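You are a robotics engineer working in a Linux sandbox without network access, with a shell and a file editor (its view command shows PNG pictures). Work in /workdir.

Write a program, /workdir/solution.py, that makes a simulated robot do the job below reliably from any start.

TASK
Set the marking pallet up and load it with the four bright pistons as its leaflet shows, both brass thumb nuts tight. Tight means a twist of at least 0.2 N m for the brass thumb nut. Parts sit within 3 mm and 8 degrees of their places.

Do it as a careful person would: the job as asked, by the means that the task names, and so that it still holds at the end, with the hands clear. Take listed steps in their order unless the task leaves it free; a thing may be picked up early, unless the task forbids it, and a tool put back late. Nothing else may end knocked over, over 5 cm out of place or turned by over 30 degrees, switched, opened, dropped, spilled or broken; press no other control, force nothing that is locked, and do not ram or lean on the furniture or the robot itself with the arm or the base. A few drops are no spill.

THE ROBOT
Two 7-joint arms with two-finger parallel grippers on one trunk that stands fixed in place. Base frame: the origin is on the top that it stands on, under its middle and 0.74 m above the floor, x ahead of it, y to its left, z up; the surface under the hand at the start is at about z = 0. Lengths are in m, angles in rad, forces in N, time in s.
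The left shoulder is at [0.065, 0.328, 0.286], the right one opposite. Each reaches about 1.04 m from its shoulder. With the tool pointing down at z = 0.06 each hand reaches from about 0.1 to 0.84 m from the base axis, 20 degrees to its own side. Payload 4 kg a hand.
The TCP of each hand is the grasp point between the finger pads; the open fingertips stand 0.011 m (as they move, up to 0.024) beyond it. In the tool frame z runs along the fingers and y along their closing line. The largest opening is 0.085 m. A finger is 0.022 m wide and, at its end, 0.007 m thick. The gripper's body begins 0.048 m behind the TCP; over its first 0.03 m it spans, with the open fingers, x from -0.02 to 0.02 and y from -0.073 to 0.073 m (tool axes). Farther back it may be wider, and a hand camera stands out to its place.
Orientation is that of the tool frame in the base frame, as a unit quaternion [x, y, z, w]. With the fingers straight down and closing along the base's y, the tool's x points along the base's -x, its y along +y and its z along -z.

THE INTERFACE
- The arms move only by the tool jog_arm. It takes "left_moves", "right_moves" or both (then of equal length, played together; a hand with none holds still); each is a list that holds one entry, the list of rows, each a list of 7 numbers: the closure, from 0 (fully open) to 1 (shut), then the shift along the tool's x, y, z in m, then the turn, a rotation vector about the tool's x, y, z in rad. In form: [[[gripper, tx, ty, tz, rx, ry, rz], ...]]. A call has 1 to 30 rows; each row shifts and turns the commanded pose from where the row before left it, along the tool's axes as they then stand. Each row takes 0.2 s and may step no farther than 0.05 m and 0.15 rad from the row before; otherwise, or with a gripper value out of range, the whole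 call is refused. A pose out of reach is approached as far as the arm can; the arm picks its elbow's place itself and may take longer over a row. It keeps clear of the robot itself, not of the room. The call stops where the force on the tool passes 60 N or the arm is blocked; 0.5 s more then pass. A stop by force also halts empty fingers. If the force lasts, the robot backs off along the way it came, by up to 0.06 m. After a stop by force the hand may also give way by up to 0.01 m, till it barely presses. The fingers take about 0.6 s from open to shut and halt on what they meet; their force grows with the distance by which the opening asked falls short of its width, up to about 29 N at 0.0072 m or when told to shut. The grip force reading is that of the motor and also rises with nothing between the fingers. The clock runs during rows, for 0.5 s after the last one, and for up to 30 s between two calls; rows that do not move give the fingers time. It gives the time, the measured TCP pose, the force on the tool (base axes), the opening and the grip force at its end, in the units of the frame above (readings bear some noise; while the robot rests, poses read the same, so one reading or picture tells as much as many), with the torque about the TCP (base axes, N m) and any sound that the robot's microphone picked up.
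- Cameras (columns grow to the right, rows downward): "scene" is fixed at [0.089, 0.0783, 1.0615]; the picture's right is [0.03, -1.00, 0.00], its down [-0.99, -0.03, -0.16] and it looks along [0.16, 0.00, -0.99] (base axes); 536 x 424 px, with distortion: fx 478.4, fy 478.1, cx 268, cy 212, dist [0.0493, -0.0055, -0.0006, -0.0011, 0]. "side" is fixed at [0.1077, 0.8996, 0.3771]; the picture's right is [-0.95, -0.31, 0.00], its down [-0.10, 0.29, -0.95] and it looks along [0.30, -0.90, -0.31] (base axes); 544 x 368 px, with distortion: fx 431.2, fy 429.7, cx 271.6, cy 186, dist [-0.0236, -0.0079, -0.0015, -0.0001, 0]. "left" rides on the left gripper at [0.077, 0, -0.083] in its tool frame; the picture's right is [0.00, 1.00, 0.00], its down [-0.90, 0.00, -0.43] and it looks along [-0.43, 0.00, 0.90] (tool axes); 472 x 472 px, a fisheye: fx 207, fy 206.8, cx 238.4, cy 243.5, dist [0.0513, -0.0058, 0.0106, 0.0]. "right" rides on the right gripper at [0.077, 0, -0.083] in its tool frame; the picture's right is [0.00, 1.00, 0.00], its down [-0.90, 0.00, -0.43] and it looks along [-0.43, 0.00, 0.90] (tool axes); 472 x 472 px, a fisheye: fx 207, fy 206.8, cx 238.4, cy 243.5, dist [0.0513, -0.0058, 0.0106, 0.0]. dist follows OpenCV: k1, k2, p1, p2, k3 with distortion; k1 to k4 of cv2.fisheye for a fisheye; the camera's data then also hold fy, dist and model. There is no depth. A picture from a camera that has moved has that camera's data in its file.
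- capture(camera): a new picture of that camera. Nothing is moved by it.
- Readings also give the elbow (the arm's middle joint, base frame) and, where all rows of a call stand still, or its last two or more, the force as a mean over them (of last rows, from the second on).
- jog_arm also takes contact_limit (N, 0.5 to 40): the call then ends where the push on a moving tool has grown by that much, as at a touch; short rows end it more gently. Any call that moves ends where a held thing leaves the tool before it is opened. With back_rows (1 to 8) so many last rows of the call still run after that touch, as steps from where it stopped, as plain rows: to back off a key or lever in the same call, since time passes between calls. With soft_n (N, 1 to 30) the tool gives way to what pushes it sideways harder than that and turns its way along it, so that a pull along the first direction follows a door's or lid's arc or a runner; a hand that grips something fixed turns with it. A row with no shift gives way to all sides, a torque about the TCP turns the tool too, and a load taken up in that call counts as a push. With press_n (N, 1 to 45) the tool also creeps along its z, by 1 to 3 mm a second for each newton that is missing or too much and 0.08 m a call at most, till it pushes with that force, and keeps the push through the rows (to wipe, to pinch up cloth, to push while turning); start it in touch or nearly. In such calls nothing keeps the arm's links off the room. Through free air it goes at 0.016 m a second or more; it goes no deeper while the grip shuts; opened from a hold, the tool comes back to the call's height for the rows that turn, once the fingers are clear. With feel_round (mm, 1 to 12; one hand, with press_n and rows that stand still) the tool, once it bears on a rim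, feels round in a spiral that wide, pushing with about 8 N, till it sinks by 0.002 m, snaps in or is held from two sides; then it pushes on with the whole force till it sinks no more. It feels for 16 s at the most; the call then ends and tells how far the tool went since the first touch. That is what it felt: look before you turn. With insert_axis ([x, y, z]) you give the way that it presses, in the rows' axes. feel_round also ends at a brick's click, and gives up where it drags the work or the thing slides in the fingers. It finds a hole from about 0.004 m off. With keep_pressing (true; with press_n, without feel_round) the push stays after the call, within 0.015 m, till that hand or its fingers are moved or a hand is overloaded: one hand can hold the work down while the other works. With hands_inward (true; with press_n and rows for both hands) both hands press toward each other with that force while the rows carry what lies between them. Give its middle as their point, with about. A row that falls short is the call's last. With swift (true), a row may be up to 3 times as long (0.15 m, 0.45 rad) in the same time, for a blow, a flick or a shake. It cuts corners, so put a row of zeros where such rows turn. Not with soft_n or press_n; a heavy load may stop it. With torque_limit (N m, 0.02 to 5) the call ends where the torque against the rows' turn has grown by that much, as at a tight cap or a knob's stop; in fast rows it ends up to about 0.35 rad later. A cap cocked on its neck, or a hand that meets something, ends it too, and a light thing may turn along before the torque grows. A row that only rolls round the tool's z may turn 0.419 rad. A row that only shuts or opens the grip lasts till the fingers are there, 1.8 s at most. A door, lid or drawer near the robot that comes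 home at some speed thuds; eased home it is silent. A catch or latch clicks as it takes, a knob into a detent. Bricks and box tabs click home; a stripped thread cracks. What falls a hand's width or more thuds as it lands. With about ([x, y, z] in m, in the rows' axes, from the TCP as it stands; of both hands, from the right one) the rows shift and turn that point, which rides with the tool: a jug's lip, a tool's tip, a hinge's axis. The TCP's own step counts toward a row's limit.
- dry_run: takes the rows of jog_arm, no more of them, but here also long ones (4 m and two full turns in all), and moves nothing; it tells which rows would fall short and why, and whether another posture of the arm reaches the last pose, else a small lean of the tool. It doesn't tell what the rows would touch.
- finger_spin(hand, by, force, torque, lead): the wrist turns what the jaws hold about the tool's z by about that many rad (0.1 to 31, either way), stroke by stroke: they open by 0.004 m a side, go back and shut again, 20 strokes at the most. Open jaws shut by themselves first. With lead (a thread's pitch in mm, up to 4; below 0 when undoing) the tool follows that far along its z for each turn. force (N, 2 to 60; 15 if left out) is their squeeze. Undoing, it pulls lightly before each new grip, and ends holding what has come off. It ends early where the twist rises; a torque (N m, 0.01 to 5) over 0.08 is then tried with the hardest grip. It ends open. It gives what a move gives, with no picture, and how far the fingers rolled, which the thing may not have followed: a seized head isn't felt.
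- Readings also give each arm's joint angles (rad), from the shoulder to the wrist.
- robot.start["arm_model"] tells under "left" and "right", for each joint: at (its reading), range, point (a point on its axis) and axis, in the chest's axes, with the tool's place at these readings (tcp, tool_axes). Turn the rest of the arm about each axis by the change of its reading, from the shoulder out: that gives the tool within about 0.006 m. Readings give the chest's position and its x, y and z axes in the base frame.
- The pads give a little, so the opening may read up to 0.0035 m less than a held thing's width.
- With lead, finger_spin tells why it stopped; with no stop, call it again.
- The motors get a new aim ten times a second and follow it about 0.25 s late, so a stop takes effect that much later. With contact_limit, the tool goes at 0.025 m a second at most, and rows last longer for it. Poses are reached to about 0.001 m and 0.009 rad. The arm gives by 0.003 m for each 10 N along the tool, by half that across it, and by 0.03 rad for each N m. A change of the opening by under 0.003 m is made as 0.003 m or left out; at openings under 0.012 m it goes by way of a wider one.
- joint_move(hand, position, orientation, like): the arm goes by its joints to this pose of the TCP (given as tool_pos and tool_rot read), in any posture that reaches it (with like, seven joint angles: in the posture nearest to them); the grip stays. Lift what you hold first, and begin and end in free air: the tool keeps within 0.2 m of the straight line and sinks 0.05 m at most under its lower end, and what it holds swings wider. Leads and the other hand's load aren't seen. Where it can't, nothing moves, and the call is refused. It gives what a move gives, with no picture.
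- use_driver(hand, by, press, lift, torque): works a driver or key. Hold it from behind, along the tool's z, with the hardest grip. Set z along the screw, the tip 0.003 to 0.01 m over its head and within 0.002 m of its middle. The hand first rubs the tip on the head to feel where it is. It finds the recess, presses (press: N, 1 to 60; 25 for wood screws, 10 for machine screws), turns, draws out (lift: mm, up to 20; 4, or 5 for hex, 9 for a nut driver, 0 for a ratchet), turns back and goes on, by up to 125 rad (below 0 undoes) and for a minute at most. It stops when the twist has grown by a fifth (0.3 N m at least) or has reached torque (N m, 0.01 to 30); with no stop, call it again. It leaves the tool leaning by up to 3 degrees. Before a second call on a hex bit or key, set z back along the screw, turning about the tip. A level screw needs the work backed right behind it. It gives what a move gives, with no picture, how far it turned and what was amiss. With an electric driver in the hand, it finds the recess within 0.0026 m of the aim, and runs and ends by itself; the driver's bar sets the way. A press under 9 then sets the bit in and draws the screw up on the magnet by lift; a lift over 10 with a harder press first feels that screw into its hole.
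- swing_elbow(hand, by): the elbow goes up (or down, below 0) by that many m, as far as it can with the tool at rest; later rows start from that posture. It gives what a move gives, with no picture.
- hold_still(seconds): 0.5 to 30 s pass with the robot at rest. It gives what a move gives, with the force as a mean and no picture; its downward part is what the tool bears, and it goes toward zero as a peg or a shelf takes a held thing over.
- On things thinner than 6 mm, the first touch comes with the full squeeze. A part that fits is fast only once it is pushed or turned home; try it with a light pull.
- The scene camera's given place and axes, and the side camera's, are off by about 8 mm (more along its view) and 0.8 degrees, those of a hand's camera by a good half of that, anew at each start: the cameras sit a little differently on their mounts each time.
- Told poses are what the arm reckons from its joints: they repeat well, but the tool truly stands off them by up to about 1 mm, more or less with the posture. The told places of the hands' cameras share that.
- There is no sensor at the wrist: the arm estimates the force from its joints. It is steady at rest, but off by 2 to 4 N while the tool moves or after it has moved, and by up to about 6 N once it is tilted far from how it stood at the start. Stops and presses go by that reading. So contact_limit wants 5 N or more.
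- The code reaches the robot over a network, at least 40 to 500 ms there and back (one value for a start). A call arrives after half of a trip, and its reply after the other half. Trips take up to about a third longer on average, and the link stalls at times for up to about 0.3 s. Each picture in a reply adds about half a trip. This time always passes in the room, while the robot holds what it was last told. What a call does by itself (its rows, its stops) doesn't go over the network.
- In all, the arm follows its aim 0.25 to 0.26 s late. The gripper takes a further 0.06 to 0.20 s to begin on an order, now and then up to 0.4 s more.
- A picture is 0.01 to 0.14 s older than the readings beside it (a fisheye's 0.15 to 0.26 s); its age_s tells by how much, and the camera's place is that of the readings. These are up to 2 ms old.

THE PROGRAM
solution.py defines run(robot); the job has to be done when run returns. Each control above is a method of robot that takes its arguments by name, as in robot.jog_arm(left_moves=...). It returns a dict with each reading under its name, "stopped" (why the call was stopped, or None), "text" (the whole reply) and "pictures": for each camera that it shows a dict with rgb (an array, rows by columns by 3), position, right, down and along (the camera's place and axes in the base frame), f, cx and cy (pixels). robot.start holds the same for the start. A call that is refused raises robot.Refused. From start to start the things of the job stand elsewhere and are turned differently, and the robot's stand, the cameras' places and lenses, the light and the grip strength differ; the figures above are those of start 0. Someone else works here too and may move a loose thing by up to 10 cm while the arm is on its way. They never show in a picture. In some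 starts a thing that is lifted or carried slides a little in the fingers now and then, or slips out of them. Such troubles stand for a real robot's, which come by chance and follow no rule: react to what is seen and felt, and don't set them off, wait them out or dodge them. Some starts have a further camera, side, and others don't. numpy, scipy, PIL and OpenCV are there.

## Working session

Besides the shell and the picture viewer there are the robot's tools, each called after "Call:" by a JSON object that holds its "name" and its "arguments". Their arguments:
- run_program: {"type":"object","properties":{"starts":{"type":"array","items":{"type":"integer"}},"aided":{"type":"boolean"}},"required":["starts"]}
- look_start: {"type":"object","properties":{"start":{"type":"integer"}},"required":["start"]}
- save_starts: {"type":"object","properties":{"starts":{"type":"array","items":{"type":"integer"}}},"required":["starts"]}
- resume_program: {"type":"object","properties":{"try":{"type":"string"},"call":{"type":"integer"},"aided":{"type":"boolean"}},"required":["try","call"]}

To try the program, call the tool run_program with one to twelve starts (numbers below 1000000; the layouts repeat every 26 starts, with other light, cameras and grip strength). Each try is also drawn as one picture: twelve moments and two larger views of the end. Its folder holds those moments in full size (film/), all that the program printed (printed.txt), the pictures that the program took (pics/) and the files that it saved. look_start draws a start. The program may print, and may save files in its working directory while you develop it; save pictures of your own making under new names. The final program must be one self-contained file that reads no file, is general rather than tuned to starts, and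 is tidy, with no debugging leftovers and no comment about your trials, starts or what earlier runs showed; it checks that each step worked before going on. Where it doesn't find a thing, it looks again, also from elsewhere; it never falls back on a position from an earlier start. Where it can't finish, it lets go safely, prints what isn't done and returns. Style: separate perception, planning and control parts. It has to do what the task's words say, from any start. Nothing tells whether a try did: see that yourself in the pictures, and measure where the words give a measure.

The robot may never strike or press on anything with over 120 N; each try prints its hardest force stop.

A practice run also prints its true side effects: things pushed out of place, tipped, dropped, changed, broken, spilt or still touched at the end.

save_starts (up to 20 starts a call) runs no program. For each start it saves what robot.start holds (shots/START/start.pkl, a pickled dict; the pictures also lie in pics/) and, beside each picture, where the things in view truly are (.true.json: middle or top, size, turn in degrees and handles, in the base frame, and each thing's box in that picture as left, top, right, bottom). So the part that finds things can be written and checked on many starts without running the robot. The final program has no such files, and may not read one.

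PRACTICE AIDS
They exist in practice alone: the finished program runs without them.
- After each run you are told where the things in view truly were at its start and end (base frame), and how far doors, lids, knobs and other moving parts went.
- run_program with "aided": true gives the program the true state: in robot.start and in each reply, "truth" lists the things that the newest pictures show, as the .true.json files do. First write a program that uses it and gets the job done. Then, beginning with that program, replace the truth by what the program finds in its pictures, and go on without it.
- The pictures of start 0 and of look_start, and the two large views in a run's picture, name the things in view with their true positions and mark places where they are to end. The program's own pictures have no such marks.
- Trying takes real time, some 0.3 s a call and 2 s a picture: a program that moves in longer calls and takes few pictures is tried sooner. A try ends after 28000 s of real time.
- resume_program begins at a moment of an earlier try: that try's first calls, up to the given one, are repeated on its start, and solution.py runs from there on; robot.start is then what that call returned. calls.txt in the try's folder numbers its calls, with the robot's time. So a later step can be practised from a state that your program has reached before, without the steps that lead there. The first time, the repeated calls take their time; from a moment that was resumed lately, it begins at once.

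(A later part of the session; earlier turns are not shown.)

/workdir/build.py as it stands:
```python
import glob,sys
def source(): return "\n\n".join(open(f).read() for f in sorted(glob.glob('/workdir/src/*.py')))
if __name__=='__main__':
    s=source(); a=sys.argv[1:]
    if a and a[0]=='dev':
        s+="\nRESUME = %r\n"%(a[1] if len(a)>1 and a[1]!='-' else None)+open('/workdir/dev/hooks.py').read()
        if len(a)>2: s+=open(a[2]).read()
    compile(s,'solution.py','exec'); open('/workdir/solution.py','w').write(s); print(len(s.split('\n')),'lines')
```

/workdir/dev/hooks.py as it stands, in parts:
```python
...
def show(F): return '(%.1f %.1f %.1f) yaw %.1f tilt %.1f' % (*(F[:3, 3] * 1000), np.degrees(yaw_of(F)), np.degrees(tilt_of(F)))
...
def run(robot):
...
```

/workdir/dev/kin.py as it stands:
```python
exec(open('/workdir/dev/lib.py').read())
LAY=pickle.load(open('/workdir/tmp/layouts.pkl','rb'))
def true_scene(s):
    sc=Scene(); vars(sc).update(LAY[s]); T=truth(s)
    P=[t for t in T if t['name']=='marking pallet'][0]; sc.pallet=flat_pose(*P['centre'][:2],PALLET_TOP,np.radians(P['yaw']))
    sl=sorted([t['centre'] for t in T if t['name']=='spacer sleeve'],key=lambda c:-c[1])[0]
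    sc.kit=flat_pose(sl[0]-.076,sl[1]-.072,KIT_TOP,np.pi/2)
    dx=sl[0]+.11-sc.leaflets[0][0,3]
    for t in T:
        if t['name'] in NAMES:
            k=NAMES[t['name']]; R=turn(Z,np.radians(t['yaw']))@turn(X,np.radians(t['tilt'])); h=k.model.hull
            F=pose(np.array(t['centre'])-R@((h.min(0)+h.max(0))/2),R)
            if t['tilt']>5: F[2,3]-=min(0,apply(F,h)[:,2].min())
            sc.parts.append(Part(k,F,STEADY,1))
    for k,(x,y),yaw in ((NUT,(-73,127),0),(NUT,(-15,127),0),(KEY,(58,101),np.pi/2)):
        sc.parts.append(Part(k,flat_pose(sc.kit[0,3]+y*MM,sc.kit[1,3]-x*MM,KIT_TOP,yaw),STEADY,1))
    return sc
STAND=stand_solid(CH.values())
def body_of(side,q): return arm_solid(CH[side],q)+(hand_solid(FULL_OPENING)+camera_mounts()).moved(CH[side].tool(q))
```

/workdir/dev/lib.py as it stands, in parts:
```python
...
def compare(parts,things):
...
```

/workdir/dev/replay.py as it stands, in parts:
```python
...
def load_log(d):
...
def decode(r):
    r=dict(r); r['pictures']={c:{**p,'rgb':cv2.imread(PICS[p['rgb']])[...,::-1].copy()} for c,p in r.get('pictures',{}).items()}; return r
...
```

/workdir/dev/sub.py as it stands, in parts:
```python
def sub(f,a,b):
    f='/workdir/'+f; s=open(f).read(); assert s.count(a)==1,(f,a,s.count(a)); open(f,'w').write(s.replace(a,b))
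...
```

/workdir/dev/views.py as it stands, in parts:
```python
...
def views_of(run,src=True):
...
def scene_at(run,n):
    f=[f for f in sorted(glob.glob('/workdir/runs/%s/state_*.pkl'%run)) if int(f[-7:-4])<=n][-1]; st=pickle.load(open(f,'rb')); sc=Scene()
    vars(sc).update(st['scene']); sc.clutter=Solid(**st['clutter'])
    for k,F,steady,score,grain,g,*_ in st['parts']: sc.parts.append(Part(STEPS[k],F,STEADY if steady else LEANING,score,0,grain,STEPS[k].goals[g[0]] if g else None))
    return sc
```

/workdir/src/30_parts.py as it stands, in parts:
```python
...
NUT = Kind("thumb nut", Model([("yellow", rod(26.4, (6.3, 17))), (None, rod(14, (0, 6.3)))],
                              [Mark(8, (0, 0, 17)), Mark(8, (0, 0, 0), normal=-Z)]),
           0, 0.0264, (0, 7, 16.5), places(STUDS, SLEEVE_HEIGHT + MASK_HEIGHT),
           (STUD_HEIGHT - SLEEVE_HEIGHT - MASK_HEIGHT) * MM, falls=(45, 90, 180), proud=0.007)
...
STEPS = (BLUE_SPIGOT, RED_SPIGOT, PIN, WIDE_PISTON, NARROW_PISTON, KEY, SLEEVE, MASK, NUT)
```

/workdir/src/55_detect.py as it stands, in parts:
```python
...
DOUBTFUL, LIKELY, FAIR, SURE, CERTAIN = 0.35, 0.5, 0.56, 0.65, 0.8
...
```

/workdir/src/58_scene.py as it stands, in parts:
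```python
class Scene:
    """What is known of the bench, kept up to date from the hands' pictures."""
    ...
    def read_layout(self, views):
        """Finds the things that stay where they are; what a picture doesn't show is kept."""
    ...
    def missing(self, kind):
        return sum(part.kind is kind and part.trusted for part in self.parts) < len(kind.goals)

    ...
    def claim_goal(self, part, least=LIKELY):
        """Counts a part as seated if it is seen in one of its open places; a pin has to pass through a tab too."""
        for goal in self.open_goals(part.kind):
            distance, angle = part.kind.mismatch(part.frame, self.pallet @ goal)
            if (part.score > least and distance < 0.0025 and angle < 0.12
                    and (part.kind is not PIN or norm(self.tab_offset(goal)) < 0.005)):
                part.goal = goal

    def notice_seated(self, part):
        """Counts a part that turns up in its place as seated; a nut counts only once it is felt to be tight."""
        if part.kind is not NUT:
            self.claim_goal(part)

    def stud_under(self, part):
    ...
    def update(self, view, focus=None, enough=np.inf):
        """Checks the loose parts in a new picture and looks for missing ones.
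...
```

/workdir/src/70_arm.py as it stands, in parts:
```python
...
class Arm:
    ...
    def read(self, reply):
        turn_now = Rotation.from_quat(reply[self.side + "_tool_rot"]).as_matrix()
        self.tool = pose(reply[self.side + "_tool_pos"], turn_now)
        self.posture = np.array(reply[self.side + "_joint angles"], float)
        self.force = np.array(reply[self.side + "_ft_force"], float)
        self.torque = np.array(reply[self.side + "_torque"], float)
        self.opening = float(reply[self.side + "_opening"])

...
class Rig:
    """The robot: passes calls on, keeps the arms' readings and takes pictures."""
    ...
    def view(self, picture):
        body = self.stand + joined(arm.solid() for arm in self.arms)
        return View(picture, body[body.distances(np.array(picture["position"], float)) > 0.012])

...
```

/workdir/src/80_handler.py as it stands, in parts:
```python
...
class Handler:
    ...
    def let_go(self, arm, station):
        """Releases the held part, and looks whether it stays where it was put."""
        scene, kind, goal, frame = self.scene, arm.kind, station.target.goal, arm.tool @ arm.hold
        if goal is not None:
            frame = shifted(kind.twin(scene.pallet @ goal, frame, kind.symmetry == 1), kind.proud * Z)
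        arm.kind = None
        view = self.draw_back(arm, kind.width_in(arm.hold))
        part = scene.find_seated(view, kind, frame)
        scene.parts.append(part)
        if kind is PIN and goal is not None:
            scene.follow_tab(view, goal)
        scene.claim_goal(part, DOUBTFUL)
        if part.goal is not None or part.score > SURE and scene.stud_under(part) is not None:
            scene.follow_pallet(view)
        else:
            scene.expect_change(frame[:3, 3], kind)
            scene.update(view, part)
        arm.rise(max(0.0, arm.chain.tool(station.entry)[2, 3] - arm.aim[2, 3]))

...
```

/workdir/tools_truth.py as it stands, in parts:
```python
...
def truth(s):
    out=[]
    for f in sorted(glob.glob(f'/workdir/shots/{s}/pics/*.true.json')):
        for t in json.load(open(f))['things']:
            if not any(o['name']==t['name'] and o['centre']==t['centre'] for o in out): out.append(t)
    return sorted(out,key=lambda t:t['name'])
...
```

```bash
cd /workdir && cat dev/replay.py dev/views.py dev/sub.py dev/plan.py dev/log.sh dev/pic.py dev/lib.py; ls runs; ls runs/021* ; nproc; free -g
```

```text
"""exec this, then: job=replay('runs/009_start17', upto=N, src=False). Uses the run's own solution.py unless src=True."""
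import sys,pickle,glob,os,time,io,contextlib
sys.path.insert(0,'/workdir')
import numpy as np, cv2
class End(BaseException): pass
PICS={}
def load_log(d):
    out=[]
    for g in sorted(glob.glob(d+'/log_*.pkl')):
        f=open(g,'rb')
        while True:
            try: out.append(pickle.load(f))
            except Exception: break
    for g in glob.glob(d+'/pics/*.png'): PICS[int(cv2.imread(g).sum())]=g
    return out
def decode(r):
    r=dict(r); r['pictures']={c:{**p,'rgb':cv2.imread(PICS[p['rgb']])[...,::-1].copy()} for c,p in r.get('pictures',{}).items()}; return r
class Fake:
    replay=1
    class Refused(Exception): pass
    def __init__(s,d,upto): s.log=load_log(d); s.start=decode(s.log[0][2]); s.i=0; s.upto=upto
    def __getattr__(s,name):
        def call(**kw):
            s.i+=1
            if s.i>=len(s.log) or DEV['n']>s.upto: raise End
            n,k,r=s.log[s.i]
            if n!=name: print('DIVERGED at',DEV['n'],n,name); raise End
            if isinstance(r,str): raise s.Refused(r)
            return decode(r)
        return call
def load_code(d,src=False):
    text=open(d+'/solution.py').read()
    if src:
        import build; text=build.source()+text[text.index('\nRESUME ='):]
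    exec(compile(text,'sol','exec'),globals())
    lib=open('/workdir/dev/lib.py').read()
    exec(lib[lib.index('def crop('):],globals())
def play(d,upto=10**6,quiet=True):
    with contextlib.redirect_stdout(io.StringIO() if quiet else sys.stdout):
        try: run(Fake(d,upto))
        except End: pass
        except Trouble as e: print('TROUBLE',e,file=sys.stderr)
    return DEV['job']
"""views_of(run) -> {call: View} with the calibrated mounts and robot blockers, without replaying"""
exec(open('/workdir/dev/replay.py').read())
import re
def views_of(run,src=True):
    d='/workdir/runs/'+run; log=load_log(d)
    if 'View' not in globals(): load_code(d,src)
    sts=sorted(glob.glob(d+'/state_*.pkl')); st=pickle.load(open(sts[-1],'rb'))
    off=int(re.search(r'#(\d+)',open(d+'/printed.txt').read()).group(1))-1
    class R: start={**st['start'],**log[0][2]}
    rig=Rig(R); out={}
    for n,(name,kw,r) in enumerate(log):
        if isinstance(r,str) or n==0: continue
        if name!='capture':
            for a in rig.arms: a.read(r)
            continue
        (cam,p),=decode(r)['pictures'].items()
        if cam not in st['arms'] or st['arms'][cam]['mount'] is None: continue
        v=rig.view(p); v.frame=v.told@st['arms'][cam]['mount']; v.trust=1; a=[a for a in rig.arms if a.side==cam][0]; v.tool=a.tool; v.opening=a.opening; out[n+off]=v
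    return out
def scene_at(run,n):
    f=[f for f in sorted(glob.glob('/workdir/runs/%s/state_*.pkl'%run)) if int(f[-7:-4])<=n][-1]; st=pickle.load(open(f,'rb')); sc=Scene()
    vars(sc).update(st['scene']); sc.clutter=Solid(**st['clutter'])
    for k,F,steady,score,grain,g,*_ in st['parts']: sc.parts.append(Part(STEPS[k],F,STEADY if steady else LEANING,score,0,grain,STEPS[k].goals[g[0]] if g else None))
    return sc
def sub(f,a,b):
    f='/workdir/'+f; s=open(f).read(); assert s.count(a)==1,(f,a,s.count(a)); open(f,'w').write(s.replace(a,b))
def cut(f,a,b,new):
    f='/workdir/'+f; s=open(f).read(); assert s.count(a)==1,(f,a,s.count(a)); i=s.index(a); j=s.index(b,i+1) if b else len(s); open(f,'w').write(s[:i]+new+s[j:])
"""python3 dev/plan.py s1 s2 ...: plans the whole job on the true scene"""
exec(open('/workdir/dev/kin.py').read())
class R0:
    def __init__(s,n): s.start=start(n)
def fake(s):
    sc=true_scene(s); scout=Scout.__new__(Scout); scout.rig=Rig(R0(s)); scout.scene=sc
    sp=sc.ground.spots; sc.ground.bare[...,0]=(sp[...,1]<sc.bench_end)&(sp[...,1]>sc.bench_end-.8)&(sp[...,0]<.6)
    for a in scout.rig.arms: a.rest=a.posture=rest_posture(a.chain,sc.obstacles()+scout.rig.stand)
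    scout.arm=scout.rig.arms[0]
    return sc,scout,Handler(scout)
def plan_job(s):
    sc,scout,h=fake(s); out=[]; t0=time.time()
    for _ in range(30):
        k=sc.next_kind()
        if not k: break
        if not sc.loose(k): out.append(k.name[:3]+':none'); sc.parts.append(Part(k,sc.pallet@sc.open_goals(k)[0],STEADY,1,goal=sc.open_goals(k)[0])); continue
        p=sc.loose(k)[0]; t=time.time()
        try: arm,st,T=h.choose(p)
        except Trouble as e: out.append(k.name[:3]+':FAIL'); p.goal=sc.open_goals(k)[0]; p.frame=sc.pallet@p.goal; continue
        scout.arm=arm; d=scout.planner(arm,p).placing(k,st.hold,T); arm.posture=d.entry
        p.frame=d.tool@d.hold; p.goal=d.target.goal
        out.append('%s:%s%.1f/p%.0f%s%s%s'%(k.name[:3],arm.side[0],st.cost,180-np.degrees(tilt_of(st.hold)),'x'*int(k.width_in(st.hold)!=k.width),'' if p.goal is not None else '>'+show(p.frame),'(%.0fs)'%(time.time()-t) if time.time()-t>4 else ''))
    print(s,' '.join(out),'%.0fs'%(time.time()-t0),flush=True)
if __name__=='__main__' and len(sys.argv)>1:
    for s in sys.argv[1:]: plan_job(int(s))
#!/bin/bash
# brief log of a run
grep -v "^  #\|held sup\|pallet sup\|== STATE\|focus\|seated\|update " runs/$1/printed.txt | cut -c1-${2:-150}
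"""python3 dev/pic.py run call1 call2 ... [--crop x0 y0 x1 y1] -> tmp/p.png"""
import sys; exec(open('/workdir/dev/replay.py').read())
a=sys.argv[1:]; box=None
if '--crop' in a: i=a.index('--crop'); box=[int(v) for v in a[i+1:i+5]]; a=a[:i]
d='/workdir/runs/'+a[0]; log=load_log(d); import re
off=0
m=re.search(r'#(\d+)',open(d+'/printed.txt').read()); off=int(m.group(1))-1
ims=[]
for n in a[1:]:
    name,kw,r=log[int(n)-off]; im=cv2.imread(PICS[list(r['pictures'].values())[0]['rgb']])
    if box: im=im[box[1]:box[3],box[0]:box[2]]
    s=(1500//min(len(a)-1,3) if len(a)>2 else 900)/im.shape[1]; im=cv2.resize(im,None,fx=s,fy=s,interpolation=cv2.INTER_CUBIC)
    im=(255*(im/255.)**.75).astype(np.uint8); cv2.putText(im,n,(5,22),0,.7,(0,0,255),2); ims.append(im)
c=min(3,len(ims))
while len(ims)%c: ims.append(0*ims[0])
cv2.imwrite('/workdir/tmp/p.png',np.vstack([np.hstack(ims[i:i+c]) for i in range(0,len(ims),c)]))
import glob,pickle,sys,json,time
sys.path.insert(0,"/workdir"); from tools_truth import truth,start
for f in sorted(glob.glob('/workdir/src/*.py')): exec(compile(open(f).read(),f,'exec'))
np.set_printoptions(precision=3,suppress=True,linewidth=200)
def rec(f):
    d=pickle.load(open(f,'rb')); v=View(d['pic'],robot_of(d['r'],eye=d['pic']['position'])); v.tool=d['T']; v.op=d['op']; v.hand=hand_solid(d['op']).moved(d['T']); v.r=d['r']; return v
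S0=start(0); CH={s:Chain(S0['arm_model'][s],S0['chest position']) for s in('left','right')}
def robot_of(r,eye):
    out=stand_solid(CH.values())
    for s in CH:
        T=pose(r[s+'_tool_pos'],Rotation.from_quat(r[s+'_tool_rot']).as_matrix())
        out+=arm_solid(CH[s],np.array(r[s+'_joint angles']))+(hand_solid(r[s+'_opening'])+camera_mounts()).moved(T)
    return out[out.distances(np.array(eye,float))>.012]
def start_views(s):
    r=start(s); return [View(p,robot_of(r,p['position'])) for p in r['pictures'].values()]
def crop(v,c,half,n=450,gamma=1):
    uv=v.project(c); h=half/v.pixel_size(c); s=n/(2*h)
    M=np.array([[s,0,n/2-s*uv[0]],[0,s,n/2-s*uv[1]]])
    im=cv2.warpAffine(v.bytes.astype(np.float32) if hasattr(v,"bytes") else v.rgb,M,(n,n),flags=cv2.INTER_CUBIC)
    return (255*np.clip(im/255,0,1)**gamma).astype(np.uint8)[...,::-1].copy(),M
def overlay(v,model,F,blockers,half=None,n=450,gamma=.7,c=None):
    im,M=crop(v,apply(F,model.middle) if c is None else c,half or model.radius*1.15,n,gamma)
    e=find_edges(v,model,F,blockers,1.5)
    for p,h,t in zip(v.project(e.points)@M[:,:2].T+M[:,2],e.hits(),e.weights>.5):
        cv2.circle(im,(int(p[0]*8),int(p[1]*8)),12 if t else 8,((0,255,0) if t else (255,255,0)) if h>.5 else (255,0,255),-1,cv2.LINE_AA,3)
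    return im
def grid(ims,cols):
    ims=list(ims)
    while len(ims)%cols: ims.append(np.zeros_like(ims[0]))
    return np.vstack([np.hstack(ims[i:i+cols]) for i in range(0,len(ims),cols)])
def show(F): return '(%.1f %.1f %.1f) yaw %.1f tilt %.1f'%(*(F[:3,3]*1000),np.degrees(yaw_of(F)),np.degrees(tilt_of(F)))
def dims(make,x0,obs,free=None,rounds=4,spread=(3,3,3,3,3,10),prior=2.0):
    """obs: list of [frame, sights, spread?]; refine the sizes x and all frames"""
    x=np.array(x0,float); free=list(range(len(x))) if free is None else free
    for it in range(rounds):
        m=make(x); rows=[];res=[];W=[]; sp=[np.full(len(free),prior)]
        for k,o in enumerate(obs):
            s=o[2] if len(o)>2 else spread
            o[0]=fit_edges(m,o[0],o[1],s,(2,1.5) if it else (4,3,2,1.5)).frame
            sp.append(np.r_[np.array(s[:3])*MM,np.radians(s[3:])]+1e-7)
            for v,b in o[1]:
                e=find_edges(v,m,o[0],b,2 if it<2 else 1.5)
                if not len(e.points): continue
                J=np.zeros((len(e.points),len(free)+6*len(obs))); J[:,len(free)+6*k:len(free)+6*k+6]=e.jacobian(pose(apply(o[0],m.middle)))
                from scipy.spatial import cKDTree
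                eye=apply(inverse(o[0]),v.eye)
                allp=lambda m:np.vstack([m.creases[0],m.solid.flanks(eye,m.spacing)[0]]+[k.points for k in m.marks])
                P0=allp(m); idx=cKDTree(P0).query(apply(inverse(o[0]),e.points))[1]
                for j,i in enumerate(free):
                    for h in (1e-4,-1e-4):
                        y=x.copy(); y[i]+=h; P1=allp(make(y))
                        if len(P1)==len(P0): J[:,j]=(((P1-P0)[idx]@o[0][:3,:3].T)*e.slopes).sum(1)/h; break
                rows.append(J);res.append(e.offsets);W.append(e.found)
        sp=np.concatenate(sp); J=np.vstack(rows); r=np.concatenate(res); W=np.concatenate(W)
        st=robust_step(J,r,W,sp,0*sp,.8 if it<2 else .5); x[free]+=st[:len(free)]
        for k,o in enumerate(obs):
            A=pose(apply(o[0],m.middle)); o[0]=A@twist(st[len(free)+6*k:len(free)+6*k+6])@inverse(A)@o[0]
    sd=np.sqrt(np.diag(np.linalg.inv((J.T*W/.25)@J+np.diag(sp**-2.))))[:len(free)]
    print('dims',np.round(x,2),'\n  sd',np.round(sd,2),'res',np.median(np.abs(r-J@st)[W>.5]).round(3)); return x
NAMES={'blue spigot':BLUE_SPIGOT,'red spigot':RED_SPIGOT,'index pin':PIN,'wide bright piston':WIDE_PISTON,'narrow bright piston':NARROW_PISTON,'spacer sleeve':SLEEVE,'mask plate':MASK}
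def bbox_centre(p):
    h=p.kind.model.hull; return apply(p.frame,(h.min(0)+h.max(0))/2)
def compare(parts,things):
    things=[t for t in things if t['name'] in NAMES]; used=set()
    for p in sorted(parts,key=lambda p:p.kind.name):
        c=bbox_centre(p); m=[(norm(c-t['centre']),i) for i,t in enumerate(things) if NAMES[t['name']] is p.kind]
        txt=''
        if m:
            d,i=min(m); t=things[i]
            if d<.03:
                used.add(i); dy=wrap(np.degrees(yaw_of(p.frame))-t['yaw'],360/p.kind.symmetry) if p.kind.symmetry else 0
                txt='err %s yaw %.1f tilt %.1f'%(((c-t['centre'])*1000).round(1),dy,np.degrees(tilt_of(p.frame))-t['tilt'])
            else: txt='FALSE'
        print('   %-14s %s sc %.2f gr %.2f %s %s'%(p.kind.name,show(p.frame),p.score,p.grain*1000,'S' if p.spread==STEADY else 'L',txt))
    for i,t in enumerate(things):
        if i not in used: print('   MISSED',t['name'],t['centre'],t['tilt'])
def unpk(x):
    t,d=x
    if t=='V':
        v=View.__new__(View); vars(v).update(d); v.rgb=v.rgb.astype(np.float32); v.layers={}; v.open=None; v.blockers=Solid(); v.valid=(np.hypot(*(np.indices((472,472))-v.centre[::-1,None,None]))<=239).astype(np.float32); return v
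    return Solid(**d) if t=='S' else d
def load_obs(f): return [[[unpk(x) for x in r] for r in L] for L in pickle.load(open(f,'rb'))]
003_start19
004_start0
005_start0
006_start0
007_start10
008_start10
009_start17
010_start17
011_start17
012_start17
013_start17
014_start17
015_start17
016_start17
017_start17
018_start17
019_start17
020_start10
020_start4
020_start6
021_start13
021_start14
021_start18
021_start19
021_start2
021_start20
021_start25
021_start4
021_start5
021_start6
021_start8
021_start9
runs/021_start13:
calls.txt
film
film.png
log_00.pkl
log_01.pkl
pics
printed.txt
solution.py
state_023.pkl
state_032.pkl
state_039.pkl
state_047.pkl
state_070.pkl
state_090.pkl
state_110.pkl
state_130.pkl
state_152.pkl

runs/021_start14:
log_00.pkl
log_01.pkl
log_02.pkl
pics
printed.txt
solution.py
state_040.pkl
state_060.pkl
state_080.pkl
state_102.pkl
state_126.pkl
state_148.pkl
state_170.pkl
state_193.pkl
state_215.pkl
state_236.pkl
state_256.pkl
state_276.pkl
state_297.pkl
state_320.pkl
state_343.pkl

runs/021_start18:
log_00.pkl
log_01.pkl
log_02.pkl
pics
printed.txt
solution.py
state_033.pkl
state_053.pkl
state_092.pkl
state_114.pkl
state_137.pkl
state_159.pkl
state_181.pkl
state_206.pkl
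state_230.pkl
state_233.pkl
state_257.pkl
state_260.pkl
state_280.pkl
state_300.pkl
state_320.pkl

runs/021_start19:
calls.txt
film
film.png
log_00.pkl
pics
printed.txt
solution.py
state_059.pkl

runs/021_start2:
calls.txt
film
film.png
log_00.pkl
pics
printed.txt
solution.py
state_044.pkl
state_048.pkl
state_055.pkl
state_075.pkl
state_095.pkl

runs/021_start20:
calls.txt
film
film.png
log_00.pkl
log_01.pkl
pics
printed.txt
solution.py
state_029.pkl
state_049.pkl
state_069.pkl
state_089.pkl
state_096.pkl
state_101.pkl
state_141.pkl
state_165.pkl
state_189.pkl
state_212.pkl
state_234.pkl
state_237.pkl
state_240.pkl

runs/021_start25:
calls.txt
film
film.png
log_00.pkl
log_01.pkl
log_02.pkl
log_03.pkl
log_04.pkl
log_05.pkl
pics
printed.txt
solution.py
state_029.pkl
state_050.pkl
state_071.pkl
state_092.pkl
state_115.pkl
state_137.pkl
state_145.pkl
state_177.pkl
state_221.pkl
state_243.pkl
state_276.pkl
state_297.pkl
state_355.pkl
state_382.pkl
state_440.pkl
state_505.pkl
state_514.pkl
state_578.pkl
state_634.pkl
state_641.pkl
state_651.pkl
state_662.pkl
state_684.pkl
state_706.pkl
state_734.pkl
state_740.pkl
state_749.pkl
state_775.pkl
state_803.pkl
state_827.pkl
state_853.pkl

runs/021_start4:
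calls.txt
film
film.png
log_00.pkl
log_01.pkl
log_02.pkl
pics
printed.txt
solution.py
state_034.pkl
state_055.pkl
state_075.pkl
state_096.pkl
state_117.pkl
state_139.pkl
state_164.pkl
state_187.pkl
state_194.pkl
state_216.pkl
state_223.pkl
state_230.pkl
state_255.pkl
state_259.pkl
state_285.pkl
state_311.pkl
state_318.pkl

runs/021_start5:
calls.txt
film
film.png
log_00.pkl
log_01.pkl
pics
printed.txt
solution.py
state_041.pkl
state_052.pkl
state_084.pkl
state_106.pkl
state_128.pkl
state_136.pkl
state_166.pkl
state_189.pkl

runs/021_start6:
calls.txt
film
film.png
log_00.pkl
log_01.pkl
log_02.pkl
pics
printed.txt
solution.py
state_040.pkl
state_063.pkl
state_085.pkl
state_105.pkl
state_126.pkl
state_149.pkl
state_172.pkl
state_194.pkl
state_216.pkl
state_220.pkl
state_241.pkl
state_261.pkl
state_281.pkl
state_285.pkl
state_308.pkl
state_311.pkl
state_320.pkl
state_325.pkl
state_337.pkl
state_349.pkl
state_361.pkl

runs/021_start8:
calls.txt
film
film.png
log_00.pkl
pics
printed.txt
solution.py
state_026.pkl
state_046.pkl

runs/021_start9:
calls.txt
film
film.png
log_00.pkl
log_01.pkl
log_02.pkl
log_03.pkl
pics
printed.txt
solution.py
state_029.pkl
state_049.pkl
state_071.pkl
state_091.pkl
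state_111.pkl
state_134.pkl
state_156.pkl
state_180.pkl
state_205.pkl
state_225.pkl
state_248.pkl
state_268.pkl
state_288.pkl
state_350.pkl
state_372.pkl
state_394.pkl
state_422.pkl
state_445.pkl
state_454.pkl
state_484.pkl
2
               total        used        free      shared  buff/cache   available
Mem:               3           0           3           0           0           3
Swap:              0           0           0
```

```bash
cd /workdir && python3 - <<'E'
exec(open('dev/sub.py').read())
sub('src/58_scene.py','''    def notice_seated(self, part):
        """Counts a part that turns up in its place as seated; a nut counts only once it is felt to be tight."""
        if part.kind is not NUT:
            self.claim_goal(part)
''','''    def notice_seated(self, part, least=LIKELY):
        """Counts a part that shows in its place as seated; a nut counts only once it is felt to be tight."""
        if part.kind is not NUT:
            self.claim_goal(part, least)
''')
sub('src/80_handler.py','scene.claim_goal(part, DOUBTFUL)','scene.notice_seated(part, DOUBTFUL)')
sub('dev/replay.py',"text=build.source()+text[text.index('\\nRESUME ='):]","text=build.source()+'\\nRESUME=None\\n'+open('/workdir/dev/hooks.py').read()")
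E
cat > dev/resurvey.py <<'E'
"""python3 dev/resurvey.py run...: feeds the survey's pictures of a run to the current perception"""
import sys; exec(open('/workdir/dev/views.py').read())
from tools_truth import truth
for run_ in sys.argv[1:]:
    with contextlib.redirect_stdout(io.StringIO()):
        V=views_of(run_); d='/workdir/runs/'+run_
        n0=int(sorted(glob.glob(d+'/state_*.pkl'))[0][-7:-4]); old=scene_at(run_,n0)
        log=load_log(d); st=decode(log[0][2])
        class R: start=st
        rig=Rig(R); first=[rig.view(p) for p in st['pictures'].values()]
        sc=Scene(); t=time.process_time(); sc.read_layout(first); sc.pallet=old.pallet
        vs=[v for n,v in V.items() if n<=n0]
        sc.read_layout(first+vs[:5])
        for v in vs: sc.update(v)
    print(run_,len(vs),'views %.0f s'%(time.process_time()-t),'kit',show(sc.kit),'missing',[k.name for k in STEPS if sc.missing(k)],'leads',[(c,p.round(3)) for c,p in sc.leads])
    compare(sc.parts,truth(int(run_.split('start')[1])%26))
E
cat tools_truth.py; timeout 550 python3 dev/resurvey.py 021_start13 021_start9 2>&1 | tail -60
```

```text
import json,pickle,glob,numpy as np
def truth(s):
    out=[]
    for f in sorted(glob.glob(f'/workdir/shots/{s}/pics/*.true.json')):
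        for t in json.load(open(f))['things']:
            if not any(o['name']==t['name'] and o['centre']==t['centre'] for o in out): out.append(t)
    return sorted(out,key=lambda t:t['name'])
def start(s): return pickle.load(open(f'/workdir/shots/{s}/start.pkl','rb'))
021_start13 7 views 20 s kit (313.1 848.6 20.0) yaw 90.0 tilt 0.0 missing [] leads []
   blue spigot    (275.2 814.3 30.0) yaw -0.2 tilt 0.0 sc 0.93 gr 1.35 S err [ 0.2  1.1 10. ] yaw -0.2 tilt 0.0
   blue spigot    (219.7 978.1 11.9) yaw 38.5 tilt 27.1 sc 0.82 gr 1.68 L err [0.5 0.3 0.1] yaw 3.5 tilt 1.1
   index pin      (142.0 561.2 16.0) yaw 0.8 tilt 0.0 sc 0.99 gr 1.22 S err [-0.   1.2 -0.1] yaw 0.0 tilt 0.0
   index pin      (61.6 603.4 16.0) yaw 0.3 tilt 0.0 sc 1.00 gr 1.31 S err [-0.4  0.4 -0.1] yaw 0.0 tilt 0.0
   index pin      (445.9 583.1 16.0) yaw 0.2 tilt 0.0 sc 1.03 gr 1.25 S err [-0.1  0.1 -0.1] yaw 0.0 tilt 0.0
   index pin      (56.3 877.7 16.0) yaw 0.0 tilt 0.0 sc 0.85 gr 2.01 S err [ 0.3 -0.3 -0.1] yaw 0.0 tilt 0.0
   key            (410.1 794.0 20.0) yaw 89.3 tilt 0.0 sc 0.87 gr 1.18 S 
   mask plate     (407.5 373.1 0.0) yaw 90.0 tilt 0.0 sc 0.94 gr 2.16 S err [ 0.5  1.1 -0.5] yaw -0.0 tilt 0.0
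   narrow piston  (60.4 425.6 0.0) yaw -0.0 tilt 0.0 sc 0.90 gr 1.33 S err [-0.6  0.6 -0.5] yaw -48.0 tilt 0.0
   narrow piston  (264.4 441.8 -0.0) yaw -0.5 tilt 0.0 sc 0.95 gr 1.05 S err [ 0.4  0.8 -0.5] yaw -82.5 tilt 0.0
   red spigot     (116.2 841.9 10.3) yaw -17.2 tilt 11.7 sc 0.97 gr 1.40 L err [-0.4  0.6 -0.4] yaw 0.8 tilt -0.3
   red spigot     (204.9 814.0 20.0) yaw 0.3 tilt 0.0 sc 1.05 gr 1.25 S err [-0.   0.8 -0.5] yaw 0.3 tilt 0.0
   spacer sleeve  (387.8 921.0 20.0) yaw -0.0 tilt 0.0 sc 0.94 gr 1.18 S err [-0.2  1.   0.3] yaw 0.0 tilt 0.0
   spacer sleeve  (387.9 873.1 20.0) yaw -1.3 tilt 0.0 sc 0.93 gr 1.13 S err [-0.1  1.1  0.3] yaw 0.0 tilt 0.0
   thumb nut      (435.4 864.6 20.0) yaw -0.2 tilt 0.0 sc 0.97 gr 1.20 S 
   thumb nut      (435.6 920.5 20.0) yaw -0.4 tilt 0.0 sc 0.85 gr 1.25 S 
   wide piston    (80.3 521.4 -0.0) yaw 85.9 tilt 0.0 sc 1.07 gr 1.28 S err [ 0.3  0.4 -0. ] yaw 1.9 tilt 0.0
   wide piston    (224.1 301.5 -0.0) yaw 18.0 tilt 0.0 sc 0.92 gr 1.38 S err [ 0.1 -0.5 -0. ] yaw -0.0 tilt 0.0
021_start9 9 views 24 s kit (363.0 799.4 20.0) yaw 90.1 tilt 0.0 missing [] leads []
   blue spigot    (160.0 894.1 10.0) yaw 25.2 tilt 0.0 sc 0.84 gr 1.21 S err [ 0.2  2.1 -0. ] yaw 0.2 tilt 0.0
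   blue spigot    (603.0 838.2 10.0) yaw 114.8 tilt 0.0 sc 0.82 gr 1.50 S err [ 2.1  1.3 -0. ] yaw -0.2 tilt 0.0
   index pin      (473.6 661.6 16.0) yaw 0.9 tilt 0.0 sc 0.98 gr 1.01 S err [ 0.6  0.6 -0.1] yaw 0.0 tilt 0.0
   index pin      (391.6 922.6 20.0) yaw -0.4 tilt 0.0 sc 0.89 gr 1.42 S err [ 1.6 -0.4  3.9] yaw 0.0 tilt 0.0
   index pin      (455.4 925.5 16.0) yaw -0.2 tilt 0.0 sc 0.80 gr 1.41 S err [ 0.4  1.5 -0.1] yaw 0.0 tilt 0.0
   index pin      (621.6 920.8 16.0) yaw -0.0 tilt 0.0 sc 0.82 gr 2.10 S err [ 2.6  1.8 -0.1] yaw 0.0 tilt 0.0
   key            (460.0 744.6 20.0) yaw 89.3 tilt 0.0 sc 0.96 gr 0.86 S 
   mask plate     (429.7 275.0 0.0) yaw 99.1 tilt 0.0 sc 0.91 gr 2.43 S err [ 0.7  1.  -0.5] yaw 0.1 tilt 0.0
   narrow piston  (269.1 332.5 0.0) yaw -16.0 tilt 0.0 sc 0.91 gr 1.26 S err [ 0.1  1.5 -0.5] yaw 2.0 tilt 0.0
   narrow piston  (465.0 508.0 -0.0) yaw -50.0 tilt 0.0 sc 0.98 gr 1.42 S err [-0.   1.  -0.5] yaw 1.0 tilt 0.0
   red spigot     (73.6 762.6 10.3) yaw -73.9 tilt 11.3 sc 0.92 gr 1.00 L err [ 0.2  1.2 -0.2] yaw 1.1 tilt -0.7
   red spigot     (174.1 720.8 10.9) yaw -134.5 tilt 11.4 sc 0.93 gr 0.85 L err [0.8 1.2 0.4] yaw 0.5 tilt -0.6
   spacer sleeve  (438.7 871.7 20.0) yaw -0.0 tilt 0.0 sc 0.92 gr 1.22 S err [0.7 1.7 0.3] yaw 0.0 tilt 0.0
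   spacer sleeve  (438.5 823.4 20.0) yaw -0.6 tilt 0.0 sc 1.05 gr 0.91 S err [0.5 1.4 0.3] yaw 0.0 tilt 0.0
   thumb nut      (486.8 815.1 20.0) yaw -0.2 tilt 0.0 sc 0.91 gr 0.97 S 
   thumb nut      (487.1 871.1 20.0) yaw -0.3 tilt 0.0 sc 0.84 gr 1.29 S 
   wide piston    (57.5 487.5 -0.0) yaw 77.8 tilt 0.0 sc 0.95 gr 1.32 S err [ 0.5  0.5 -0. ] yaw 2.8 tilt 0.0
   wide piston    (160.4 302.9 -0.0) yaw -6.0 tilt 0.0 sc 0.91 gr 1.32 S err [ 0.4 -0.1  0. ] yaw -1.0 tilt 0.0
```

```bash
cd /workdir && sed -i "s/'S' if p.spread==STEADY else 'L',txt))/'S' if p.spread==STEADY else 'L',txt+(' BORE %.2f'%p.bore if p.kind in PISTONS else '')))/" dev/lib.py && (timeout 560 python3 dev/resurvey.py 021_start13 021_start9 021_start14 021_start18 021_start19 021_start2 020_start10 > tmp/rs1.txt 2>&1 &  timeout 560 python3 dev/resurvey.py 021_start20 021_start25 021_start4 021_start5 021_start6 021_start8 > tmp/rs2.txt 2>&1; wait); cat tmp/rs1.txt tmp/rs2.txt | grep -E "views|BORE|MISSED|FALSE|Error|tilt [0-9][0-9][0-9.]* sc" | cut -c1-170
```

```text
021_start13 7 views 19 s kit (313.1 848.6 20.0) yaw 90.0 tilt 0.0 missing [] leads []
   blue spigot    (219.7 978.1 11.9) yaw 38.5 tilt 27.1 sc 0.82 gr 1.68 L err [0.5 0.3 0.1] yaw 3.5 tilt 1.1
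   narrow piston  (60.4 425.6 0.0) yaw -0.0 tilt 0.0 sc 0.90 gr 1.33 S err [-0.6  0.6 -0.5] yaw -48.0 tilt 0.0 BORE 0.00
   narrow piston  (264.4 441.8 -0.0) yaw -0.5 tilt 0.0 sc 0.95 gr 1.05 S err [ 0.4  0.8 -0.5] yaw -82.5 tilt 0.0 BORE 0.00
   red spigot     (116.2 841.9 10.3) yaw -17.2 tilt 11.7 sc 0.97 gr 1.40 L err [-0.4  0.6 -0.4] yaw 0.8 tilt -0.3
   wide piston    (80.3 521.4 -0.0) yaw 85.9 tilt 0.0 sc 1.07 gr 1.28 S err [ 0.3  0.4 -0. ] yaw 1.9 tilt 0.0 BORE 1.66
   wide piston    (224.1 301.5 -0.0) yaw 18.0 tilt 0.0 sc 0.92 gr 1.38 S err [ 0.1 -0.5 -0. ] yaw -0.0 tilt 0.0 BORE 1.21
021_start9 9 views 22 s kit (363.0 799.4 20.0) yaw 90.1 tilt 0.0 missing [] leads []
   narrow piston  (269.1 332.5 0.0) yaw -16.0 tilt 0.0 sc 0.91 gr 1.26 S err [ 0.1  1.5 -0.5] yaw 2.0 tilt 0.0 BORE 0.54
   narrow piston  (465.0 508.0 -0.0) yaw -50.0 tilt 0.0 sc 0.98 gr 1.42 S err [-0.   1.  -0.5] yaw 1.0 tilt 0.0 BORE 0.32
   red spigot     (73.6 762.6 10.3) yaw -73.9 tilt 11.3 sc 0.92 gr 1.00 L err [ 0.2  1.2 -0.2] yaw 1.1 tilt -0.7
   red spigot     (174.1 720.8 10.9) yaw -134.5 tilt 11.4 sc 0.93 gr 0.85 L err [0.8 1.2 0.4] yaw 0.5 tilt -0.6
   wide piston    (57.5 487.5 -0.0) yaw 77.8 tilt 0.0 sc 0.95 gr 1.32 S err [ 0.5  0.5 -0. ] yaw 2.8 tilt 0.0 BORE 1.05
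   wide piston    (160.4 302.9 -0.0) yaw -6.0 tilt 0.0 sc 0.91 gr 1.32 S err [ 0.4 -0.1  0. ] yaw -1.0 tilt 0.0 BORE 0.90
021_start14 12 views 31 s kit (363.1 797.0 20.0) yaw 89.9 tilt 0.0 missing [] leads [('red', array([0.255, 0.066, 0.02 ]))]
   narrow piston  (172.9 468.1 -0.0) yaw -84.7 tilt 0.0 sc 1.04 gr 0.99 S err [-0.1 -0.9 -0.5] yaw 1.3 tilt 0.0 BORE 1.04
   narrow piston  (156.9 327.1 0.0) yaw 38.5 tilt 0.0 sc 0.99 gr 0.84 S err [-0.1  0.1 -0.5] yaw -5.5 tilt 0.0 BORE 0.03
   red spigot     (107.3 571.3 10.6) yaw 14.8 tilt 10.4 sc 0.86 gr 1.57 L err [ 0.1 -0.1  0.4] yaw 0.8 tilt -1.6
   red spigot     (599.4 847.7 10.5) yaw 70.1 tilt 12.6 sc 0.82 gr 0.84 L err [ 0.5 -1.  -0.4] yaw 0.1 tilt 0.6
   wide piston    (259.7 325.5 0.0) yaw -54.0 tilt 0.0 sc 0.88 gr 1.35 S err [-0.3 -1.5  0. ] yaw 1.0 tilt 0.0 BORE 0.48
   wide piston    (295.5 208.4 -0.0) yaw 87.8 tilt 0.0 sc 0.98 gr 1.14 S err [-0.5  0.4 -0. ] yaw -0.2 tilt 0.0 BORE 0.20
021_start18 10 views 26 s kit (362.3 298.2 20.0) yaw 89.9 tilt 0.0 missing [] leads []
   blue spigot    (201.4 267.5 11.9) yaw 27.4 tilt 27.1 sc 0.81 gr 1.39 L err [-0.8  0.6 -0.4] yaw -3.6 tilt 0.1
   narrow piston  (142.7 -47.6 -0.0) yaw -75.9 tilt 0.0 sc 0.96 gr 1.56 S err [-2.3  0.4 -0.5] yaw 2.1 tilt 0.0 BORE 0.92
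   narrow piston  (486.3 -17.4 -0.0) yaw -0.0 tilt 0.0 sc 0.93 gr 1.44 S err [-2.7  0.6 -0.5] yaw 8.0 tilt 0.0 BORE 0.00
   red spigot     (317.8 409.6 14.8) yaw -134.9 tilt 21.9 sc 0.86 gr 1.55 L err [-1.   0.9  0. ] yaw 1.1 tilt 0.9
   wide piston    (267.3 -126.3 -0.0) yaw -31.9 tilt 0.0 sc 1.09 gr 1.29 S err [-1.7 -0.3 -0. ] yaw 0.1 tilt 0.0 BORE 2.26
   wide piston    (34.7 -165.2 0.0) yaw 15.6 tilt 0.0 sc 1.07 gr 0.84 S err [-1.3  0.8  0. ] yaw 0.6 tilt 0.0 BORE 0.46
021_start19 17 views 38 s kit (362.9 598.8 20.0) yaw 90.0 tilt 0.0 missing ['blue spigot', 'index pin'] leads []
   blue spigot    (98.5 668.8 -0.0) yaw 45.0 tilt 22.3 sc 0.50 gr 0.99 L err [ 0.7 -1.1 -6. ] yaw 1.0 tilt 22.3
   blue spigot    (-74.6 -393.9 22.0) yaw 157.3 tilt 89.9 sc 0.55 gr 1.98 L FALSE
   index pin      (198.8 587.2 6.9) yaw -85.6 tilt 90.0 sc 0.87 gr 1.26 S err [ 0.9  0.2 -0.1] yaw 0.0 tilt 0.0
   narrow piston  (158.4 250.3 -0.0) yaw -88.3 tilt 0.0 sc 1.00 gr 0.93 S err [ 0.4  0.3 -0.5] yaw 0.7 tilt 0.0 BORE 2.88
   narrow piston  (103.0 157.3 0.0) yaw 12.0 tilt 0.0 sc 1.11 gr 0.79 S err [-0.   0.3 -0.5] yaw -1.0 tilt 0.0 BORE 0.64
   red spigot     (200.1 485.8 10.9) yaw -170.2 tilt 12.3 sc 0.93 gr 0.90 L err [0.4 0.7 0. ] yaw -0.2 tilt 0.3
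   wide piston    (182.0 334.3 -0.0) yaw -0.1 tilt 0.0 sc 0.95 gr 1.07 S err [-0.   0.3 -0. ] yaw 27.9 tilt 0.0 BORE 0.00
   wide piston    (257.7 190.5 -0.0) yaw 24.0 tilt 0.0 sc 0.95 gr 1.08 S err [-0.3  0.5 -0. ] yaw 5.0 tilt 0.0 BORE 0.00
021_start2 12 views 34 s kit (314.1 747.9 20.0) yaw 90.0 tilt 0.0 missing [] leads []
   narrow piston  (214.8 329.5 0.0) yaw -0.0 tilt 0.0 sc 0.95 gr 1.11 S err [-0.2 -0.5 -0.5] yaw -56.0 tilt 0.0 BORE 0.00
   narrow piston  (59.8 210.9 0.0) yaw -0.3 tilt 0.0 sc 0.86 gr 0.96 S err [ 0.8 -0.1 -0.5] yaw -57.3 tilt 0.0 BORE 0.00
   red spigot     (96.6 654.2 10.8) yaw 113.1 tilt 12.3 sc 0.88 gr 1.45 L err [ 0.4 -0.4  0. ] yaw 0.1 tilt 0.3
   red spigot     (366.7 876.8 10.5) yaw 96.4 tilt 10.5 sc 0.83 gr 1.41 L err [ 0.4 -0.3  0.2] yaw -1.6 tilt -1.5
   wide piston    (34.5 439.8 -0.0) yaw -82.2 tilt 0.0 sc 1.02 gr 1.27 S err [ 0.5 -0.2  0. ] yaw 0.8 tilt 0.0 BORE 2.64
   wide piston    (254.5 203.6 -0.0) yaw 57.9 tilt 0.0 sc 0.88 gr 1.43 S err [-0.5 -1.4 -0. ] yaw -2.1 tilt 0.0 BORE 0.18
020_start10 11 views 31 s kit (363.7 597.6 20.0) yaw 90.0 tilt 0.0 missing [] leads []
   narrow piston  (217.6 297.4 -0.0) yaw 80.0 tilt 0.0 sc 0.95 gr 1.11 S err [ 0.6 -0.6 -0.5] yaw -3.0 tilt 0.0 BORE 0.00
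   narrow piston  (272.4 135.3 -0.0) yaw 78.2 tilt 0.0 sc 1.11 gr 1.28 S err [ 0.4 -0.7 -0.5] yaw 2.2 tilt 0.0 BORE 1.04
   red spigot     (345.9 731.1 10.8) yaw -92.3 tilt 12.0 sc 0.84 gr 1.58 L err [ 0.8 -0.4  0.1] yaw 0.7 tilt -0.0
   wide piston    (149.9 182.1 -0.0) yaw -2.0 tilt 0.0 sc 0.98 gr 1.35 S err [-0.1 -0.9 -0. ] yaw -2.0 tilt 0.0 BORE 0.33
   wide piston    (207.3 28.6 -0.0) yaw -16.4 tilt 0.0 sc 0.98 gr 1.16 S err [ 1.3 -0.4 -0. ] yaw -1.4 tilt 0.0 BORE 2.42
021_start20 9 views 15 s kit (316.9 319.6 20.0) yaw 90.9 tilt 0.0 missing [] leads []
   narrow piston  (98.1 -26.6 -0.0) yaw -19.9 tilt 0.0 sc 0.94 gr 2.04 S err [ 0.1  0.4 -0.5] yaw -4.9 tilt 0.0 BORE 0.03
   narrow piston  (206.9 -24.4 -0.0) yaw -0.3 tilt 0.0 sc 1.03 gr 1.13 S err [-0.1 -0.4 -0.5] yaw -65.3 tilt 0.0 BORE 0.00
   red spigot     (158.2 287.5 11.4) yaw 93.4 tilt 31.2 sc 0.83 gr 1.47 L err [ 0.9  0.3 -0.3] yaw 0.4 tilt 0.2
   wide piston    (278.0 -153.1 -0.0) yaw -79.8 tilt 0.0 sc 1.12 gr 1.30 S err [ 0.  -0.1  0. ] yaw 0.2 tilt 0.0 BORE 0.87
   wide piston    (225.9 -238.3 -0.0) yaw 8.0 tilt 0.0 sc 0.93 gr 2.20 S err [-0.1 -0.3 -0. ] yaw 2.0 tilt 0.0 BORE 0.59
021_start25 9 views 26 s kit (313.5 648.5 20.0) yaw 90.2 tilt 0.0 missing [] leads []
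   index pin      (304.9 765.6 7.4) yaw -178.0 tilt 91.8 sc 1.02 gr 0.90 L err [-1.1 -0.5  0.4] yaw 0.0 tilt 1.8
   narrow piston  (177.6 365.0 -0.0) yaw -81.8 tilt 0.0 sc 0.94 gr 1.19 S err [ 0.6 -1.  -0.5] yaw 0.2 tilt 0.0 BORE 0.25
   narrow piston  (41.2 135.9 0.0) yaw -48.1 tilt 0.0 sc 0.84 gr 1.71 S err [ 2.2 -0.1 -0.5] yaw -1.1 tilt 0.0 BORE 1.04
   red spigot     (525.0 687.6 10.7) yaw -87.3 tilt 10.6 sc 0.90 gr 0.82 L err [0.1 1.1 0.4] yaw 0.7 tilt -1.4
   red spigot     (79.6 697.9 10.7) yaw -54.6 tilt 12.5 sc 0.88 gr 1.55 L err [ 0.4 -0.4 -0.2] yaw 0.4 tilt 0.5
   wide piston    (152.5 199.6 -0.0) yaw -67.9 tilt 0.0 sc 0.97 gr 1.24 S err [ 1.5 -0.4 -0. ] yaw 0.1 tilt 0.0 BORE 1.05
   wide piston    (240.5 141.9 -0.0) yaw -1.0 tilt 0.0 sc 0.85 gr 1.92 S err [ 1.5  0.9 -0. ] yaw -32.0 tilt 0.0 BORE 0.00
021_start4 10 views 33 s kit (364.7 498.6 20.0) yaw 90.0 tilt 0.0 missing ['wide piston'] leads []
   index pin      (523.3 468.7 6.9) yaw 86.5 tilt 90.0 sc 0.87 gr 0.86 S err [-0.8  0.7 -1.1] yaw 0.0 tilt 20.0
   narrow piston  (133.4 212.5 0.0) yaw -31.0 tilt 0.0 sc 0.96 gr 0.63 S err [ 1.4 -0.5 -0.5] yaw 1.0 tilt 0.0 BORE 1.30
   narrow piston  (159.3 28.0 0.0) yaw 82.1 tilt 0.0 sc 0.93 gr 1.06 S err [ 0.3 -0.  -0.5] yaw 5.1 tilt 0.0 BORE 0.03
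   red spigot     (143.7 436.1 10.7) yaw -164.5 tilt 12.1 sc 0.91 gr 1.45 L err [ 1.4  0.6 -0.1] yaw -0.5 tilt 0.1
   red spigot     (184.3 324.9 10.1) yaw -97.1 tilt 12.3 sc 0.92 gr 0.95 L err [ 1.3  0.8 -0.7] yaw -0.1 tilt 0.3
   wide piston    (248.3 103.3 -0.0) yaw -58.0 tilt 0.0 sc 0.97 gr 1.21 S err [ 0.3 -0.7 -0. ] yaw 2.0 tilt 0.0 BORE 0.14
   wide piston    (359.0 324.9 43.4) yaw 177.7 tilt 81.0 sc 0.59 gr 1.19 L FALSE BORE 0.00
   MISSED wide bright piston [0.111, -0.072, 0.023] 0
021_start5 12 views 37 s kit (313.7 448.2 20.0) yaw 89.9 tilt 0.0 missing [] leads []
   blue spigot    (157.8 490.2 16.3) yaw -113.8 tilt 18.7 sc 0.89 gr 1.36 L err [1.  0.2 0.2] yaw -0.8 tilt -0.3
   narrow piston  (191.0 -76.9 -0.0) yaw -63.2 tilt 0.0 sc 0.99 gr 1.21 S err [-0.   0.1 -0.5] yaw 1.8 tilt 0.0 BORE 1.28
   narrow piston  (37.7 -103.7 0.0) yaw -0.1 tilt 0.0 sc 0.87 gr 1.16 S err [ 0.7  1.3 -0.5] yaw -40.1 tilt 0.0 BORE 0.00
   red spigot     (363.8 576.5 10.7) yaw -90.4 tilt 11.3 sc 0.89 gr 0.83 L err [0.8 0.4 0.2] yaw 0.6 tilt -0.7
   wide piston    (84.9 153.3 -0.0) yaw -21.9 tilt 0.0 sc 0.91 gr 1.18 S err [ 0.9  1.3 -0. ] yaw -4.9 tilt 0.0 BORE 0.19
   wide piston    (212.3 53.2 -0.0) yaw 44.3 tilt 0.0 sc 1.01 gr 0.75 S err [ 0.3  1.2 -0. ] yaw 1.3 tilt 0.0 BORE 0.48
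021_start6 11 views 33 s kit (262.3 698.0 20.0) yaw 90.2 tilt 0.0 missing [] leads []
   narrow piston  (43.4 428.4 -0.0) yaw -61.9 tilt 0.0 sc 0.89 gr 1.19 S err [ 0.4 -1.6 -0.5] yaw 0.1 tilt 0.0 BORE 0.20
   narrow piston  (29.9 237.3 0.0) yaw 0.1 tilt 0.0 sc 0.78 gr 1.02 S err [ 0.9 -1.7 -0.5] yaw -61.9 tilt 0.0 BORE 0.00
   red spigot     (78.2 630.7 11.2) yaw 122.2 tilt 27.9 sc 0.83 gr 1.43 L err [-0.5  0.3  0.2] yaw 5.2 tilt -1.1
   red spigot     (6.1 761.8 10.7) yaw -103.4 tilt 11.7 sc 0.89 gr 1.54 L err [-0.4 -1.1  0.1] yaw 0.6 tilt -0.3
   wide piston    (162.0 268.9 -0.0) yaw -0.2 tilt 0.0 sc 0.96 gr 1.15 S err [ 1.  -2.1 -0. ] yaw -52.2 tilt 0.0 BORE 0.00
   wide piston    (154.3 148.0 -0.0) yaw 30.1 tilt 0.0 sc 0.91 gr 1.54 S err [ 1.3 -3.  -0. ] yaw 0.1 tilt 0.0 BORE 1.17
021_start8 8 views 22 s kit (362.8 598.6 20.0) yaw 89.9 tilt 0.0 missing [] leads []
   blue spigot    (223.8 707.2 13.3) yaw 82.6 tilt 32.8 sc 0.91 gr 1.39 L err [ 0.7 -0.3  0.2] yaw 1.6 tilt 2.8
   narrow piston  (293.3 169.5 -0.0) yaw -0.2 tilt 0.0 sc 1.02 gr 1.25 S err [-0.7  0.5 -0.5] yaw -85.2 tilt 0.0 BORE 0.00
   narrow piston  (198.8 144.3 0.0) yaw -38.0 tilt 0.0 sc 0.84 gr 1.36 S err [-0.2  1.3 -0.5] yaw -1.0 tilt 0.0 BORE 0.68
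   red spigot     (81.3 559.9 11.0) yaw -112.3 tilt 11.7 sc 0.97 gr 0.77 L err [0.5 1.  0.3] yaw -0.3 tilt -0.3
   red spigot     (361.3 725.2 10.8) yaw -74.8 tilt 11.7 sc 0.85 gr 1.47 L err [-0.1  0.8  0.1] yaw 1.2 tilt -0.3
   wide piston    (154.9 348.1 -0.0) yaw -36.0 tilt 0.0 sc 0.84 gr 1.83 S err [-0.1  0.1 -0. ] yaw -4.0 tilt 0.0 BORE 0.03
   wide piston    (107.6 230.1 -0.0) yaw 0.1 tilt 0.0 sc 0.94 gr 1.30 S err [-0.4  0.1 -0. ] yaw -11.9 tilt 0.0 BORE 0.00
```

```bash
cd /workdir && timeout 400 python3 dev/plan.py 6 25 2>&1 | tail; python3 build.py dev
```

```text
6 blu:l2.3/p15 blu:l3.1/p8 red:l1.9/p0 red:l4.8/p15x(5s) ind:l0.7/p0 ind:l0.6/p0 ind:l1.7/p15(6s) ind:l2.6/p22(9s) wid:l2.3/p30(4s) wid:l1.2/p15 nar:l4.3/p30(8s) nar:l3.6/p30 key:l5.3/p40(5s) spa:l0.4/p0 spa:l0.8/p15 mas:l1.2/p8 thu:l0.7/p0 thu:l1.4/p8 61s
25 blu:l1.3/p8 blu:l1.9/p0 red:l0.9/p0 red:l1.2/p8 ind:l0.9/p0 ind:l1.0/p0 ind:l0.9/p8 ind:l6.8/p60 wid:l2.5/p22(6s) wid:l0.9/p15 nar:l2.1/p30 nar:l1.8/p15(5s) key:l1.0/p8 spa:l0.4/p0 spa:l0.8/p15 mas:l0.4/p0 thu:l0.8/p0 thu:l1.4/p8 31s
2800 lines
```

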